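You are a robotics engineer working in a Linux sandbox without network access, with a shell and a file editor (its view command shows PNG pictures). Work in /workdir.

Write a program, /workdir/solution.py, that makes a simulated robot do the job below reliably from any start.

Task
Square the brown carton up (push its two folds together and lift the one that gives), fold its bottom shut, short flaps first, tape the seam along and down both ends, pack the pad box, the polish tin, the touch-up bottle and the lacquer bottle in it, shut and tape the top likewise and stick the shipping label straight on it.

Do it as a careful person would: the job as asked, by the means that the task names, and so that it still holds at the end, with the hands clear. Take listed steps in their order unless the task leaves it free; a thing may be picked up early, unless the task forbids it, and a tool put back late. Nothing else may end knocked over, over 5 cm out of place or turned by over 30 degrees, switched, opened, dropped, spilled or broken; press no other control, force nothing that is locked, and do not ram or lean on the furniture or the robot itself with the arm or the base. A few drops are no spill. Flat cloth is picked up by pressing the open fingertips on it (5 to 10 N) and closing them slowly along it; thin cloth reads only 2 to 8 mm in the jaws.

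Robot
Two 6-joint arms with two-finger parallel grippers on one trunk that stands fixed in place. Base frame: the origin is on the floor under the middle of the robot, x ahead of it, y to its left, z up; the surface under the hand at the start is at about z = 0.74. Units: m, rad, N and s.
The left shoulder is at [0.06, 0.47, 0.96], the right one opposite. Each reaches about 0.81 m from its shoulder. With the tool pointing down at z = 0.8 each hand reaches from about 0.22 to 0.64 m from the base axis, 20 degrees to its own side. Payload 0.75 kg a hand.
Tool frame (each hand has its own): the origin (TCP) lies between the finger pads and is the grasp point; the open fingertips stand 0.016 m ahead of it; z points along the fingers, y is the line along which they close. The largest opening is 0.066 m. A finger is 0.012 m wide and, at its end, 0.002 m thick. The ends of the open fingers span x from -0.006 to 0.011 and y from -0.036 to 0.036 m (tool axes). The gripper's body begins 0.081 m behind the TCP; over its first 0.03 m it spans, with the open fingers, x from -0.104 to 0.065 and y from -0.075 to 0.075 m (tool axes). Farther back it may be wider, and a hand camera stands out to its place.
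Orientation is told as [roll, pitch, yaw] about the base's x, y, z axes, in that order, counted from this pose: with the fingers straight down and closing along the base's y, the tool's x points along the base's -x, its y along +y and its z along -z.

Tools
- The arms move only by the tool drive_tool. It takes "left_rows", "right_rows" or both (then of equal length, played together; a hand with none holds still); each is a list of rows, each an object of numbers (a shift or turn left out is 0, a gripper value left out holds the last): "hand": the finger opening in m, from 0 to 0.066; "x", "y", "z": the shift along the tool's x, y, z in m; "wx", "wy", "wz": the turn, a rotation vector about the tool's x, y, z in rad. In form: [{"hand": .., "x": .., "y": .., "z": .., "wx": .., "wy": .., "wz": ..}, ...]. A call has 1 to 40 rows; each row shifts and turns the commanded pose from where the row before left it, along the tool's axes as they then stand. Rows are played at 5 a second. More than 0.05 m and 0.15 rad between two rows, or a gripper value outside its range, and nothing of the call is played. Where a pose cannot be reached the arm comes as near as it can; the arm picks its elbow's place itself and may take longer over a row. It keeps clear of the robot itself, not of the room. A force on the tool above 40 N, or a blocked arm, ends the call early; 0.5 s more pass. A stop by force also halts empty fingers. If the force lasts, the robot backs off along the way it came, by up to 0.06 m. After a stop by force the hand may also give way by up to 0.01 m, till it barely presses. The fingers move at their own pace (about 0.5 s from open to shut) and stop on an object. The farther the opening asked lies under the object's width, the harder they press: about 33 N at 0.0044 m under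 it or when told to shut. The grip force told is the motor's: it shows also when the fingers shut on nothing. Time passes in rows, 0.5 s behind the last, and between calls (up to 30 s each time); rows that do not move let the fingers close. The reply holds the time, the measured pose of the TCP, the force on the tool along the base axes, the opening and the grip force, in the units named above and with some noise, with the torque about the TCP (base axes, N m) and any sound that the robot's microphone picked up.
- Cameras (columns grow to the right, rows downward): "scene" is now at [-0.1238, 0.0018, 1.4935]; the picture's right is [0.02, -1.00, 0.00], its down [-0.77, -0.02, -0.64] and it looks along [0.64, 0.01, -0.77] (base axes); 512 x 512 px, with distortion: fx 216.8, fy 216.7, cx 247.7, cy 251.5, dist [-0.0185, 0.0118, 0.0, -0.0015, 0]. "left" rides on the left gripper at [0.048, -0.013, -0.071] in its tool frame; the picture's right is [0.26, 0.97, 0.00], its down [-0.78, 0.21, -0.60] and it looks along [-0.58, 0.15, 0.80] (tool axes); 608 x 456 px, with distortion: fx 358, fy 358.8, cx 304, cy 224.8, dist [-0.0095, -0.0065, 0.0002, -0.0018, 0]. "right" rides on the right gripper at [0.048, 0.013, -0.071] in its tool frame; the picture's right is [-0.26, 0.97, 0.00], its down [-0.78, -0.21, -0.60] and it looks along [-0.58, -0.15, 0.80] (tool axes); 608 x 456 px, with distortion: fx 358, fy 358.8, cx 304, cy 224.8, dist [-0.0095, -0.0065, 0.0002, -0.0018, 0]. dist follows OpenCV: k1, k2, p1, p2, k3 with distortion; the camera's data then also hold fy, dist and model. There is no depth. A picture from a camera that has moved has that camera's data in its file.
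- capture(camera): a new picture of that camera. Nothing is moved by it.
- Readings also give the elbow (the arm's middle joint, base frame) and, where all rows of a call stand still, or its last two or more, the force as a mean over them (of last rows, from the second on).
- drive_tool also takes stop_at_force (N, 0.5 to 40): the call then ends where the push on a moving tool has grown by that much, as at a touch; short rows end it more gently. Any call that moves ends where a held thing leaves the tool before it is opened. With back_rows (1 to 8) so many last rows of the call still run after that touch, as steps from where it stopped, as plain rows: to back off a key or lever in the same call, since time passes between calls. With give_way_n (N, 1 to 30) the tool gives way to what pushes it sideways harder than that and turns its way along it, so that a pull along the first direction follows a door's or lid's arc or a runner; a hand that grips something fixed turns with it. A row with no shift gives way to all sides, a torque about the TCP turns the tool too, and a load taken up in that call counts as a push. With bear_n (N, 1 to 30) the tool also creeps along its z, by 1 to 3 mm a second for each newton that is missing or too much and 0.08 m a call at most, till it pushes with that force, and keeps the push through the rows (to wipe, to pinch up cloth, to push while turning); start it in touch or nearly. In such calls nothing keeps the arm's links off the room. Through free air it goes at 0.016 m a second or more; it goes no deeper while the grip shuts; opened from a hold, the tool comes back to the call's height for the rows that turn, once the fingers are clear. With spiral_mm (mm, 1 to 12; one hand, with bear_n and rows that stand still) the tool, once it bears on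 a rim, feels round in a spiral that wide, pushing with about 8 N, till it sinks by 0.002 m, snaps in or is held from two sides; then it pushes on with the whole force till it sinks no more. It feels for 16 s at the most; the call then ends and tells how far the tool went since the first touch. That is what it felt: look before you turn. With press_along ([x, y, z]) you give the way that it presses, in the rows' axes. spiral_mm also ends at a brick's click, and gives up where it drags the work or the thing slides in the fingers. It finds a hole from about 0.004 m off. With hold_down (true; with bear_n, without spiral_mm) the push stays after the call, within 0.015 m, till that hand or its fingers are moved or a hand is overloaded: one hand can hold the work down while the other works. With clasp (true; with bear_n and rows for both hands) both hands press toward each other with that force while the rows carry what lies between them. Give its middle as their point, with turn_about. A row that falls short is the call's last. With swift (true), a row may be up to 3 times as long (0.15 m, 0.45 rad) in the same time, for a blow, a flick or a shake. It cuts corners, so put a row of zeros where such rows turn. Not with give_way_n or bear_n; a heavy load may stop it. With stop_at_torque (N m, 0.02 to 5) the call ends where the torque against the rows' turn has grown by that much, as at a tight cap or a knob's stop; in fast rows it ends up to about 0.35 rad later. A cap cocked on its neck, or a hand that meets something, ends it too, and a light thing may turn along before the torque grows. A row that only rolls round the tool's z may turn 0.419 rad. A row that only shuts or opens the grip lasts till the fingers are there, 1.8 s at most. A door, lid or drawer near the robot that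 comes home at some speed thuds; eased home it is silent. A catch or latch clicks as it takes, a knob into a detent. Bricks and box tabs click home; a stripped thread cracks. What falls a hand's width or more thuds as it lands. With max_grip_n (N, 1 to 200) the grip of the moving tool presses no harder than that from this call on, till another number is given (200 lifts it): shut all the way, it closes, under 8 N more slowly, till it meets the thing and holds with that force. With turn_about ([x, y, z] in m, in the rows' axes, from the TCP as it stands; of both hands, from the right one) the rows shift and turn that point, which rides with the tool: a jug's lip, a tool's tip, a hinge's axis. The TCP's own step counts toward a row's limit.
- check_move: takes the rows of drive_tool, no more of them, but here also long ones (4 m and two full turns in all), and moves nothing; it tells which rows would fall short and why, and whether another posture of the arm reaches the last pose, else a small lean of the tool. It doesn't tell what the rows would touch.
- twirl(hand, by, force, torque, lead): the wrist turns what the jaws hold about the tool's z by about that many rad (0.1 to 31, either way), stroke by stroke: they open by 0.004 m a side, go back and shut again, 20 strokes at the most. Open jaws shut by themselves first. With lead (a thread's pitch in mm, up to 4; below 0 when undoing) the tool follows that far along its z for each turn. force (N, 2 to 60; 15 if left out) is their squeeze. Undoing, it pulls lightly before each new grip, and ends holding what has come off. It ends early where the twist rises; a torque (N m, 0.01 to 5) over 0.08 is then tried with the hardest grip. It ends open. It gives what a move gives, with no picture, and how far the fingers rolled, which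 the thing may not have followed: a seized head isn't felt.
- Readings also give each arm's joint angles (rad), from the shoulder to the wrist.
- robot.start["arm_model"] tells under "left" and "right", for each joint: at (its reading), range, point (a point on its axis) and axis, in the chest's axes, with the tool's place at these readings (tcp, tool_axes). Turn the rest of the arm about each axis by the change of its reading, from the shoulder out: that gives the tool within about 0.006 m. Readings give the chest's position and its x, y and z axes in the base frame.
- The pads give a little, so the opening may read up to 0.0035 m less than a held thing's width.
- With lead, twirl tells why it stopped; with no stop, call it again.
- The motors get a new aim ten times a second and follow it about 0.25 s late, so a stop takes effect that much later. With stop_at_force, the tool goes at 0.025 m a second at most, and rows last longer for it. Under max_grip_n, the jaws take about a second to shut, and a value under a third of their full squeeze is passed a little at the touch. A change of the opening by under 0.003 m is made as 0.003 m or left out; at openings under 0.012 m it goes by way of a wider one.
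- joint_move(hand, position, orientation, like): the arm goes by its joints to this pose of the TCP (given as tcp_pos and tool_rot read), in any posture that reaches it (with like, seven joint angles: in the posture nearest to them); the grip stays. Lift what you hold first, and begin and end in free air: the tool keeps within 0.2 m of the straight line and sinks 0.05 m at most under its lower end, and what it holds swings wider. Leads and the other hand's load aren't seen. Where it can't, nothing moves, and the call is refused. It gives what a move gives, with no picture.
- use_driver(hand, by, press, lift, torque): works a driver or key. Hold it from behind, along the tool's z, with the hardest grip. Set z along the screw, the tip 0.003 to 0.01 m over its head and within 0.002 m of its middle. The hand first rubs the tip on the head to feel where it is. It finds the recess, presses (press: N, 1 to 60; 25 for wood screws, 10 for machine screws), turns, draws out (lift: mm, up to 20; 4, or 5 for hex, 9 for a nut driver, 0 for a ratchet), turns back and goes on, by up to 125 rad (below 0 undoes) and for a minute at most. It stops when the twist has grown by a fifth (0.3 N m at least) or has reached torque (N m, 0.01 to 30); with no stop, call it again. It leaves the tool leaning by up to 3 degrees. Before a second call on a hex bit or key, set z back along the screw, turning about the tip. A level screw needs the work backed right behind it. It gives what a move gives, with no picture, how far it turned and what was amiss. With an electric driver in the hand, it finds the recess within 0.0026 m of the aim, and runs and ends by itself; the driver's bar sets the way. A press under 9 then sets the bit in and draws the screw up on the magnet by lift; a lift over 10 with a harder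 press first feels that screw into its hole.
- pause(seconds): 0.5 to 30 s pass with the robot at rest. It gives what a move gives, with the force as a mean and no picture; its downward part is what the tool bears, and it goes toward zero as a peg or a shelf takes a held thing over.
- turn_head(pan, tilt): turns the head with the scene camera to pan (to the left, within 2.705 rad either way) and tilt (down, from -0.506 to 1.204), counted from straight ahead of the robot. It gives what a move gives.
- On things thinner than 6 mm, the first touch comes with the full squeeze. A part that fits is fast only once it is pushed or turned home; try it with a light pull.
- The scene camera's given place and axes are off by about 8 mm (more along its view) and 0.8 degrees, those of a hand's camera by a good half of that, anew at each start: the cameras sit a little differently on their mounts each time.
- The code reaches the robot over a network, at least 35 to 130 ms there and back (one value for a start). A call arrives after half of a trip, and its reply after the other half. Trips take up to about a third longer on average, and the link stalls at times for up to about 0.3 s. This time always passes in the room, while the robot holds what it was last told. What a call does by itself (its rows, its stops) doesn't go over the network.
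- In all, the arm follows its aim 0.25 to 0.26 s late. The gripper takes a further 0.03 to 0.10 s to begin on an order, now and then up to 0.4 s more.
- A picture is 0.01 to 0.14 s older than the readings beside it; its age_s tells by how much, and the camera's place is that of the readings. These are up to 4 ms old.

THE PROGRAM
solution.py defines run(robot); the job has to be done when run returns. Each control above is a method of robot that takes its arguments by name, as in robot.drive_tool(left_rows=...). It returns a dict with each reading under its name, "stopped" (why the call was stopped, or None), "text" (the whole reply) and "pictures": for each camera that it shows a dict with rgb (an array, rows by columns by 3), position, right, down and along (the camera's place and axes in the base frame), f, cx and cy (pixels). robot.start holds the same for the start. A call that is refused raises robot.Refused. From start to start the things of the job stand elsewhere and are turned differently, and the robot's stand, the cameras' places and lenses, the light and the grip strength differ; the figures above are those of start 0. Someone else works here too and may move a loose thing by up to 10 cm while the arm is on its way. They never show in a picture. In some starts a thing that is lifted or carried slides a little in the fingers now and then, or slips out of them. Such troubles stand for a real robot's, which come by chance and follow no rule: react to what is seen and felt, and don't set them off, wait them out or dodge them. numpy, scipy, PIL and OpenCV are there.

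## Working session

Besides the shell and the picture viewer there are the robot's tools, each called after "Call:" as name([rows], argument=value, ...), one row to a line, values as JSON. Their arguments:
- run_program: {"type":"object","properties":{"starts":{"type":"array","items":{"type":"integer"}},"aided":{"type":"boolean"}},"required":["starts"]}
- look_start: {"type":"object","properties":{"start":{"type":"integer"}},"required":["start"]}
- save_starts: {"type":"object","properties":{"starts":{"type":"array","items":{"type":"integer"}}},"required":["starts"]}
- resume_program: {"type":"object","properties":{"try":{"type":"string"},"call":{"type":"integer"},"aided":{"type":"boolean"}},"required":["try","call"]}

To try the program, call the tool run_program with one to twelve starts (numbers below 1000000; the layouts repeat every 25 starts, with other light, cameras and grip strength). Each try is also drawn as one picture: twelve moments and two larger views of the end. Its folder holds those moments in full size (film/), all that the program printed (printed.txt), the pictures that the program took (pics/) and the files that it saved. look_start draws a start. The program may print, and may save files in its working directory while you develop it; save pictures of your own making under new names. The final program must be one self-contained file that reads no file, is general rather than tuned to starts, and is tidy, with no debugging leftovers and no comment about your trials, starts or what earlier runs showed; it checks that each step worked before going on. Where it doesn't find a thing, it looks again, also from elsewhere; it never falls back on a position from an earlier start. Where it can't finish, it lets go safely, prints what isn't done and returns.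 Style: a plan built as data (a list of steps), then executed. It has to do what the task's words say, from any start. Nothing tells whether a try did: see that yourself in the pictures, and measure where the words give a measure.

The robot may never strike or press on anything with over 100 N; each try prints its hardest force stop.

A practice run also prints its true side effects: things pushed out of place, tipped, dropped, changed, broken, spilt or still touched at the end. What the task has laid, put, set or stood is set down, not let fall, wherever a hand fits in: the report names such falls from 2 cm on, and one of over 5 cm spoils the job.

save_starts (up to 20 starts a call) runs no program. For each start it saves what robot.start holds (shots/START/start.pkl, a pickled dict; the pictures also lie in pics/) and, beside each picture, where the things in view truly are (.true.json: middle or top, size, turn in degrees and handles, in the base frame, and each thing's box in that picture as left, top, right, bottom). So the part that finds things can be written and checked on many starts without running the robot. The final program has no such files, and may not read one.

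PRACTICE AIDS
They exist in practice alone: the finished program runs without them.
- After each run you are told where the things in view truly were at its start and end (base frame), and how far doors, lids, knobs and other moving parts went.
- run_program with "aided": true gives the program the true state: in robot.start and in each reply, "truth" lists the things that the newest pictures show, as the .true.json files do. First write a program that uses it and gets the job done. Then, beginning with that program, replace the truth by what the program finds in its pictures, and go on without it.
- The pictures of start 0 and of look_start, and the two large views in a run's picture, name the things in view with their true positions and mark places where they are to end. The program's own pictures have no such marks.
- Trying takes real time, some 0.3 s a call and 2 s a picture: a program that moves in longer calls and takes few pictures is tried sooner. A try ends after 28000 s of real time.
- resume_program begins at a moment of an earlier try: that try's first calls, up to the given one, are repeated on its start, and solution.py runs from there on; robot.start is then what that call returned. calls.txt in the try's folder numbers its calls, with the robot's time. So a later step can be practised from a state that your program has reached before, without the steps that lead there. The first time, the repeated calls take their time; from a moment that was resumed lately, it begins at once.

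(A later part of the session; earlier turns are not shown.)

```bash
cd /workdir && sed -n '/## tape the top/,/## stick/p' runs/089_start55/log.txt | cut -c1-230 | head -90; cat dev/exp.py
```

```text
## tape the top #742 c197 t=1430
   meas #749 c199 inspect<locate tape gun sup 0.88 seen 423 (558 336 769) y1 err (5 -3 0) y-0.8 tilt 0
   meas #752 c200 confirm<take_gun tape gun sup 0.95 seen 176 (558 339 769) y1 err (5 -1 0) y-0.1 tilt 0
   #757 c200 take_gun wait fb=90 ft=52 kb=90 kt=52 lb=89 lt=89 lw=88 rt=90 c(398 -52 792) y-137 t90 | miss (0 1 -1) (-4 0 0) op (22 66) 
   #759 c200 take_gun wait fb=90 ft=52 kb=90 kt=52 lb=89 lt=89 lw=88 rt=90 c(398 -52 792) y-137 t90 | miss (-3 2 -5) (-4 -1 0) op (22 66) ROLLER (355 133 -45) pitch 130 roll 48 yaw 28 | mine (352 135 -51)
   fit #763 c201 measure_grasp sup 0.81 seen 146 [ 0.012 -0.057  0.001 -0.     0.002  0.001]
   #765 c201 roll -0.138,-0.03,92,0,0 fb=90 ft=52 kb=90 kt=52 lb=89 lt=89 lw=88 rt=90 mid(348 -1 792) c(398 -52 792) y-137 t90 | miss (-2 -1 1) (-4 -1 0) op (22 66) ROLLER (-138 -1 -27) pitch 91 roll -1 yaw 0 | mine (-140 0 -29)
   fit #767 c202 confirm_carton sup 0.84 seen 44 [-0.006  0.003 -1.743]
   fit #768 c203 measure_grasp sup 0.82 seen 146 [-0.001 -0.008 -0.004 -0.    -0.001 -0.001]
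   #769 c203 roll -0.13,-0.043,92,0,0 fb=90 ft=52 kb=90 kt=52 lb=89 lt=89 lw=88 rt=90 mid(348 -1 792) c(398 -52 792) y-137 t90 | miss (-1 -1 -3) (-4 -1 0) op (22 66) ROLLER (-129 -6 -44) pitch 91 roll -1 yaw 2 | mine (-129 0 -46)
   #774 c203 lay_tape 0.065,0,0,20 fb=90 ft=90 kb=90 kt=89 lb=89 lt=90 lw=88 rt=90 mid(350 -1 792) c(401 -51 792) y-135 t90 | miss (1 0 1) (-6 1 0) op (22 65) ROLLER (-130 -1 -40) pitch 90 roll -1 yaw 2 | mine (-129 0 -42)
   #775 c203 roll -0.118,-0.043,92,0,0 fb=90 ft=90 kb=90 kt=89 lb=89 lt=90 lw=88 rt=90 mid(351 -1 792) c(401 -51 792) y-135 t90 | miss (-1 -1 0) (-6 1 0) op (22 65) ROLLER (-119 -1 -41) pitch 91 roll -1 yaw 2 | mine (-119 1 -43)
   #776 c203 roll -0.115,-0.043,92,5.5,0 fb=90 ft=90 kb=90 kt=90 lb=89 lt=90 lw=88 rt=90 mid(351 -1 792) c(402 -51 792) y-135 t90 | miss (7 4 1) (-6 1 0) op (22 65) ROLLER (-115 1 -42) pitch 89 roll -1 yaw -1 | mine (-107 -1 -42)
   fit #778 c204 measure_grasp sup 0.83 seen 134 [-0.039  0.033  0.019 -0.001 -0.    -0.001]
   > #779 heard: rip | sweep<roll
   #779 c204 roll -0.115,-0.043,92,6.32,0 fb=90 ft=90 kb=90 kt=90 lb=89 lt=90 lw=88 rt=90 mid(351 -1 792) c(402 -51 792) y-135 t90 | miss (10 8 4) (-6 1 0) op (23 66) ROLLER (-115 7 -41) pitch 87 roll 0 yaw 0 | mine (-99 0 -39)
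   > #780 heard: rip | sweep<roll
   #780 c204 roll -0.115,-0.043,92,6.32,0 fb=90 ft=90 kb=90 kt=90 lb=89 lt=90 lw=88 rt=90 mid(351 -1 792) c(402 -51 792) y-135 t90 | miss (12 6 0) (-6 1 0) op (23 66) ROLLER (-116 7 -50) pitch 87 roll 0 yaw 0 | mine (-99 -3 -47)
   #781 c204 roll -0.115,-0.012,92,5.5,1 fb=90 ft=90 kb=90 kt=90 lb=89 lt=90 lw=88 rt=90 mid(351 -1 792) c(402 -51 792) y-135 t90 | miss (13 7 -2) (-6 1 0) op (23 66) ROLLER (-115 10 -16) pitch 87 roll 0 yaw 0 | mine (-96 1 -14)
   fit #783 c205 measure_grasp sup 0.79 seen 160 [-0.041  0.113  0.017 -0.004  0.001  0.002]
   > #784 heard: rip | sweep<roll
   #784 c205 roll -0.115,-0.012,92,6.32,1.15 fb=90 ft=90 kb=90 kt=90 lb=89 lt=90 lw=88 rt=90 mid(351 -1 792) c(402 -51 792) y-135 t90 | miss (17 8 10) (-6 1 0) op (23 66) ROLLER (-111 15 3) pitch 87 roll 4 yaw 1 | mine (-92 -9 4)
   #785 c205 roll -0.115,-0.012,92,6.32,1.15 fb=90 ft=90 kb=90 kt=90 lb=89 lt=90 lw=88 rt=90 mid(351 -1 792) c(402 -51 792) y-135 t90 | miss (14 8 1) (-6 1 0) op (23 66) ROLLER (-116 33 -16) pitch 86 roll 6 yaw 0 | mine (-94 8 -16
   #786 c205 roll -0.115,-0.004,92,0,1 fb=90 ft=90 kb=90 kt=90 lb=89 lt=90 lw=88 rt=90 mid(351 -1 792) c(402 -51 792) y-135 t90 | miss (2 1 3) (-6 1 0) op (22 66) ROLLER (-117 23 1) pitch 90 roll 5 yaw 2 | mine (-114 -2 -1)
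   #787 c205 roll -0.076,0.012,92,0,-14 fb=90 ft=90 kb=90 kt=90 lb=89 lt=90 lw=88 rt=90 mid(351 -1 792) c(402 -51 792) y-135 t90 | miss (2 4 -2) (-6 1 0) op (22 66) ROLLER (-75 25 13) pitch 90 roll 7 yaw 2 | mine (-73 3 10)
   fit #789 c206 measure_grasp sup 0.81 seen 138 [-0.001 -0.091 -0.004  0.     0.    -0.004]
   #790 c206 roll -0.081,0.012,92,0,-14 fb=90 ft=90 kb=90 kt=90 lb=89 lt=90 lw=88 rt=90 mid(351 -1 792) c(402 -51 792) y-135 t90 | miss (-2 3 -5) (-6 1 0) op (22 66) ROLLER (-84 20 12) pitch 91 roll 4 yaw 1 | mine (-85 6 7)
   #791 c206 roll -0.088,0.012,92,0,-14 fb=90 ft=90 kb=90 kt=90 lb=89 lt=90 lw=88 rt=90 mid(351 -1 792) c(402 -51 792) y-135 t90 | miss (-1 3 -6) (-6 1 0) op (22 66) ROLLER (-85 20 12) pitch 92 roll 6 yaw 1 | mine (-87 -2 6)
   #792 c206 roll -0.066,0.012,87,0,-14 fb=90 ft=90 kb=90 kt=90 lb=89 lt=90 lw=88 rt=90 mid(351 -1 792) c(402 -51 792) y-135 t90 | miss (-4 2 -6) (-6 1 0) op (22 66) ROLLER (-67 24 13) pitch 86 roll 6 yaw 0 | mine (-71 3 6)
   fit #794 c207 measure_grasp sup 0.74 seen 116 [ 0.019 -0.049 -0.013  0.     0.    -0.   ]
   #795 c207 roll -0.066,0.012,87,0,-16.1 fb=90 ft=90 kb=90 kt=90 lb=89 lt=90 lw=88 rt=90 mid(351 -1 792) c(402 -51 792) y-135 t90 | miss (-5 2 -6) (-6 1 0) op (22 66) ROLLER (-66 20 13) pitch 85 roll 7 yaw 2 | mine (-66 0 6)
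   #796 c207 roll -0.066,0.012,87,0,-16.1 fb=90 ft=90 kb=90 kt=90 lb=89 lt=90 lw=88 rt=90 mid(351 -1 792) c(402 -51 792) y-135 t90 | miss (-6 2 -7) (-6 1 0) op (22 66) ROLLER (-60 27 13) pitch 87 roll 8 yaw 0 | mine (-66 1 5)
   fit #798 c208 measure_grasp sup 0.67 seen 101 [ 0.021 -0.024 -0.018 -0.001  0.    -0.   ]
   #799 c208 roll -0.066,0.012,87,0,-16.1 fb=90 ft=90 kb=90 kt=90 lb=89 lt=90 lw=88 rt=90 mid(351 -1 792) c(402 -51 792) y-135 t90 | miss (-3 4 -9) (-6 1 0) op (22 66) ROLLER (-59 25 14) pitch 86 roll 10 yaw 0 | mine (-61 -7 3)
   #800 c208 roll -0.066,0.012,87,0,-16.1 fb=90 ft=90 kb=90 kt=90 lb=89 lt=90 lw=88 rt=90 mid(351 -1 792) c(402 -51 792) y-135 t90 | miss (-5 2 -11) (-6 1 0) op (22 66) ROLLER (-68 31 14) pitch 86 roll 12 yaw 1 | mine (-71 -6 2)
   fit #802 c209 measure_grasp sup 0.60 seen 96 [ 0.005 -0.057 -0.005  0.    -0.    -0.   ]
   #803 c209 roll -0.066,0.012,87,0,-18.2 fb=90 ft=90 kb=90 kt=90 lb=89 lt=90 lw=88 rt=90 mid(351 -1 792) c(402 -51 792) y-135 t90 | miss (-5 3 -9) (-6 1 0) op (22 66) ROLLER (-64 33 13) pitch 86 roll 9 yaw 0 | mine (-65 6 3)
   #804 c209 roll -0.066,0.012,87,0,-18.2 fb=90 ft=90 kb=90 kt=90 lb=89 lt=90 lw=88 rt=90 mid(351 -1 792) c(402 -51 792) y-135 t90 | miss (-5 4 -12) (-6 1 0) op (22 66) ROLLER (-55 40 14) pitch 89 roll 12 yaw 3 | mine (-65 7 0)
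   #805 c209 lay_tape -0.03,-0.16,0.05,0 fb=90 ft=90 kb=90 kt=90 lb=89 lt=90 lw=88 rt=90 mid(351 -1 792) c(402 -51 792) y-135 t90 | miss (-4 5 -12) (1 0 1) op (22 66) ROLLER (-55 40 14) pitch 88 roll 11 yaw 2 | mine (-65 8 1)
   #806 c209 roll -0.0408,0.012,78.2,0,-14 fb=90 ft=90 kb=90 kt=90 lb=89 lt=90 lw=88 rt=90 mid(351 -1 792) c(402 -51 792) y-135 t90 | miss (-3 3 -9) (0 0 1) op (22 66) ROLLER (-30 29 13) pitch 79 roll 9 yaw 2 | mine (-36 -1 3)
   fit #808 c210 measure_grasp sup 0.70 seen 57 [ 0.007 -0.101 -0.006  0.003  0.     0.001]
   #809 c210 roll -0.0408,0.012,78.2,0,-16.1 fb=90 ft=90 kb=90 kt=90 lb=89 lt=90 lw=88 rt=90 mid(351 -1 792) c(402 -51 792) y-135 t90 | miss (2 7 -7) (0 0 2) op (22 66) ROLLER (-31 27 13) pitch 79 roll 9 yaw 3 | mine (-31 -3 5)
   #810 c210 roll -0.0408,0.012,78.2,0,-16.1 fb=90 ft=90 kb=90 kt=90 lb=89 lt=90 lw=88 rt=90 mid(351 -1 792) c(402 -51 792) y-135 t90 | miss (-4 4 -11) (-1 0 2) op (22 66) ROLLER (-44 51 15) pitch 79 roll 14 yaw 4 | mine (-49 7 1)
   fit #812 c211 measure_grasp sup 0.65 seen 43 [ 0.003 -0.072 -0.007  0.    -0.001 -0.001]
   #813 c211 roll -0.0408,0.012,78.2,0,-16.1 fb=90 ft=90 kb=90 kt=90 lb=89 lt=90 lw=88 rt=90 mid(351 -1 792) c(402 -51 792) y-135 t90 | miss (-2 5 -13) (-1 -1 2) op (22 66) ROLLER (-39 41 15) pitch 77 roll 16 yaw 3 | mine (-40 -7 
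   #814 c211 roll -0.0408,0.012,78.2,0,-16.1 fb=90 ft=90 kb=90 kt=90 lb=89 lt=90 lw=88 rt=90 mid(351 -1 792) c(402 -51 792) y-135 t90 | miss (-3 5 -16) (0 -1 3) op (22 66) ROLLER (-34 47 15) pitch 79 roll 18 yaw 5 | mine (-39 -6 -
   FAIL #814 c211 the roller has slipped off the lid @ tape_seam>lay_tape>press>roll
   LET GO #814 c211 t=1556
   > #821 heard: snap | travel<put_gun_back
   fit #831 c214 attempt sup 0.90 seen 576 [  0.002  -0.002   1.259  91.198 101.287  80.432  84.019  92.37 ]
   LOOK #831 c214 (354 -3 842) y44.5 [ 91 101  80  84  92] | true ft=90 kt=90 lt=90 lw=88 rt=90 mid(351 -1 792) c(402 -51 792) y-135 t90
   MOVED #740-842 polish_tin [0.322, -0.025, 0.76] -109.0 -> [0.326, -0.025, 0.76] -107.0 tilt 0 is_taped<action<guarded
   FAIL check #843 c220
   meas #850 c222 inspect<locate tape gun sup 0.87 seen 414 (559 338 769) y1 err (5 -3 0) y-0.6 tilt 0
   meas #853 c223 confirm<take_gun tape gun sup 0.94 seen 176 (559 340 769) y1 err (5 -1 0) y-0.1 tilt 0
   #859 c223 take_gun wait ft=90 kt=90 lt=90 lw=88 rt=90 mid(351 -1 792) c(402 -51 792) y-135 t90 | miss (-1 0 -1) (1 0 4) op (22 66) 
   #861 c223 take_gun wait ft=90 kt=90 lt=90 lw=88 rt=90 mid(351 -1 792) c(402 -51 792) y-135 t90 | miss (-3 -1 -4) (1 0 5) op (22 66) ROLLER (354 124 -44) pitch 129 roll 48 yaw 29 | mine (350 127 -50)
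   fit #865 c224 measure_grasp sup 0.80 seen 142 [ 0.01  -0.058 -0.001 -0.001  0.002  0.   ]
   #867 c224 roll -0.138,-0.03,92,0,0 ft=90 kt=90 lt=90 lw=88 rt=90 mid(351 -1 792) c(402 -51 792) y-135 t90 | miss (-2 -2 0) (0 -1 5) op (22 66) ROLLER (-140 -3 -29) pitch 90 roll 0 yaw 0 | mine (-141 0 -30)
   fit #869 c225 confirm_carton sup 0.91 seen 45 [-0.006  0.003 -0.931]
   fit #870 c226 measure_grasp sup 0.82 seen 145 [ 0.    -0.009 -0.001 -0.    -0.001 -0.001]
   #871 c226 roll -0.13,-0.043,92,0,0 ft=90 kt=90 lt=90 lw=88 rt=90 mid(351 -1 792) c(402 -51 792) y-135 t90 | miss (1 -2 -3) (0 -1 5) op (22 66) ROLLER (-128 -4 -44) pitch 91 roll 0 yaw 0 | mine (-129 -1 -46)
   MOVED #876-877 pad_box [0.377, 0.029, 0.761] -137.0 -> [0.384, 0.028, 0.761] -130.0 tilt 0 sweep<lay_tape<tape_seam
   #877 c226 lay_tape 0.065,0,0,20 ft=90 kt=90 lt=90 lw=88 rt=90 mid(361 -5 792) c(418 -49 793) y-129 t90 | miss (0 0 2) (0 -4 0) op (22 66) ROLLER (-131 20 -39) pitch 91 roll -1 yaw 6 | mine (-129 0 -41)
   #878 c226 roll -0.118,-0.043,92,0,0 ft=90 kt=90 lt=90 lw=88 rt=90 mid(361 -5 792) c(418 -49 793) y-129 t90 | miss (-3 -1 0) (1 -4 0) op (22 66) ROLLER (-123 19 -40) pitch 91 roll -1 yaw 8 | mine (-121 1 -43)
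   #879 c226 roll -0.115,-0.043,92,5.5,0 ft=90 kt=90 lt=90 lw=88 rt=90 mid(361 -4 792) c(418 -48 792) y-129 t90 | miss (5 2 2) (1 -4 0) op (22 66) ROLLER (-120 16 -41) pitch 89 roll -1 yaw 6 | mine (-109 -2 -41)
   fit #881 c227 measure_grasp sup 0.79 seen 131 [-0.034  0.029  0.013 -0.    -0.     0.   ]
   #882 c227 roll -0.115,-0.043,92,6.32,0 ft=90 kt=90 lt=90 lw=88 rt=90 mid(361 -4 792) c(418 -48 792) y-129 t90 | miss (8 5 3) (1 -4 0) op (22 66) ROLLER (-117 25 -42) pitch 88 roll 0 yaw 5 | mine (-103 1 -41)
   #883 c227 roll -0.115,-0.043,92,6.32,0 ft=90 kt=90 lt=90 lw=88 rt=90 mid(361 -4 792) c(418 -48 792) y-129 t90 | miss (10 4 0) (1 -3 0) op (23 66) ROLLER (-115 22 -48) pitch 89 roll 0 yaw 5 | mine (-103 -1 -46)
   fit #885 c228 measure_grasp sup 0.78 seen 157 [-0.031  0.035  0.012 -0.002  0.001  0.001]
   #886 c228 roll -0.115,-0.043,92,6.32,0 ft=90 kt=90 lt=90 lw=88 rt=90 mid(361 -4 792) c(418 -48 792) y-129 t90 | miss (9 6 1) (1 -3 0) op (22 66) ROLLER (-118 23 -43) pitch 88 roll 2 yaw 6 | mine (-101 -6 -41)
   #887 c228 roll -0.115,-0.043,92,6.32,0 ft=90 kt=90 lt=90 lw=88 rt=90 mid(361 -3 792) c(418 -48 792) y-129 t90 | miss (10 4 0) (1 -3 0) op (22 66) ROLLER (-117 19 -47) pitch 89 roll 2 yaw 6 | mine (-103 -9 -45)
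   fit #889 c229 measure_grasp sup 0.80 seen 159 [-0.028  0.048  0.013 -0.003  0.001 -0.002]
   #890 c229 roll -0.115,-0.043,92,7.15,0 ft=90 kt=90 lt=90 lw=88 rt=90 mid(361 -3 792) c(417 -48 792) y-129 t90 | miss (16 8 0) (1 -3 0) op (23 66) ROLLER (-118 41 -41) pitch 86 roll 4 yaw 3 | mine (-95 6 -42)
   #891 c229 roll -0.115,-0.043,92,7.15,0 ft=90 kt=90 lt=90 lw=88 rt=90 mid(361 -3 792) c(417 -47 792) y-130 t90 | miss (12 5 2) (1 -3 0) op (23 66) ROLLER (-118 42 -42) pitch 87 roll 4 yaw 4 | mine (-101 6 -42)
   #892 c229 roll -0.115,-0.012,92,5.5,1 ft=90 kt=90 lt=90 lw=88 rt=90 mid(361 -3 792) c(417 -47 792) y-130 t90 | miss (11 6 0) (1 -3 0) op (23 66) ROLLER (-117 36 -14) pitch 88 roll 4 yaw 5 | mine (-99 1 -13)
   fit #894 c230 measure_grasp sup 0.86 seen 177 [-0.03   0.036  0.021 -0.002  0.001 -0.001]
   #895 c230 roll -0.115,-0.012,92,6.32,1.15 ft=90 kt=90 lt=90 lw=88 rt=90 mid(361 -3 792) c(417 -47 792) y-130 t90 | miss (13 7 2) (1 -3 0) op (23 66) ROLLER (-118 40 -5) pitch 87 roll 5 yaw 3 | mine (-99 -2 -7)
   #896 c230 roll -0.115,-0.012,92,6.32,1.15 ft=90 kt=90 lt=90 lw=88 rt=90 mid(361 -3 792) c(417 -47 792) y-130 t90 | miss (14 7 2) (1 -3 0) op (23 66) ROLLER (-116 42 -6) pitch 87 roll 6 yaw 4 | mine (-96 0 -8)
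   fit #898 c231 measure_grasp sup 0.15 seen 74 [-0.01   0.015  0.006 -0.     0.001  0.004]
   #899 c231 roll -0.115,-0.012,92,6.32,1.15 ft=90 kt=90 lt=90 lw=88 rt=90 mid(361 -3 792) c(417 -47 792) y-130 t90 | miss (14 6 3) (1 -3 0) op (23 66) ROLLER (-118 35 -7) pitch 86 roll 5 yaw 5 | mine (-96 -8 -9)
   #900 c231 roll -0.115,-0.012,92,6.32,1.15 ft=90 kt=90 lt=90 lw=88 rt=90 mid(361 -2 792) c(417 -47 792) y-130 t90 | miss (15 8 7) (1 -3 0) op (23 66) ROLLER (-117 34 -3) pitch 86 roll 5 yaw 4 | mine (-95 -7 -5)
   fit #902 c232 measure_grasp sup 0.20 seen 75 [-0.015  0.007  0.013 -0.001  0.001  0.005]
   #903 c232 roll -0.115,-0.012,92,7.15,1.3 ft=90 kt=90 lt=90 lw=88 rt=90 mid(361 -2 792) c(417 -47 792) y-130 t90 | miss (15 6 11) (1 -3 0) op (23 66) ROLLER (-117 45 -3) pitch 87 roll 5 yaw 5 | mine (-95 4 -5)
   #904 c232 roll -0.115,-0.012,92,7.15,1.3 ft=90 kt=90 lt=90 lw=88 rt=90 mid(360 -2 792) c(417 -47 792) y-130 t90 | miss (13 9 2) (1 -3 0) op (24 66) ROLLER (-117 53 -15) pitch 86 roll 6 yaw 4 | mine (-94 14 -17)
   #905 c232 roll -0.115,-0.004,92,0,1 ft=90 kt=90 lt=90 lw=88 rt=90 mid(360 -2 792) c(417 -47 792) y-130 t90 | miss (-2 1 5) (1 -3 0) op (22 66) ROLLER (-118 42 4) pitch 90 roll 5 yaw 5 | mine (-115 1 1)
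   #906 c232 roll -0.076,0.012,92,0,-14 ft=90 kt=90 lt=90 lw=88 rt=90 mid(360 -2 792) c(417 -47 792) y-130 t90 | miss (-3 2 -3) (1 -3 0) op (22 66) ROLLER (-81 43 13) pitch 91 roll 8 yaw 6 | mine (-78 6 9)
   fit #908 c233 measure_grasp sup 0.82 seen 133 [ 0.004 -0.098 -0.004  0.001 -0.    -0.003]
   #909 c233 roll -0.081,0.012,92,0,-14 ft=90 kt=90 lt=90 lw=88 rt=90 mid(360 -2 792) c(417 -47 792) y-130 t90 | miss (-6 2 -6) (1 -3 0) op (22 66) ROLLER (-84 42 13) pitch 92 roll 7 yaw 3 | mine (-84 5 6)
   #910 c233 roll -0.088,0.012,92,0,-14 ft=90 kt=90 lt=90 lw=88 rt=90 mid(360 -2 792) c(417 -47 792) y-130 t90 | miss (-4 2 -7) (1 -3 0) op (22 66) ROLLER (-85 38 13) pitch 92 roll 9 yaw 6 | mine (-86 -2 5)
TRIES = 5
```

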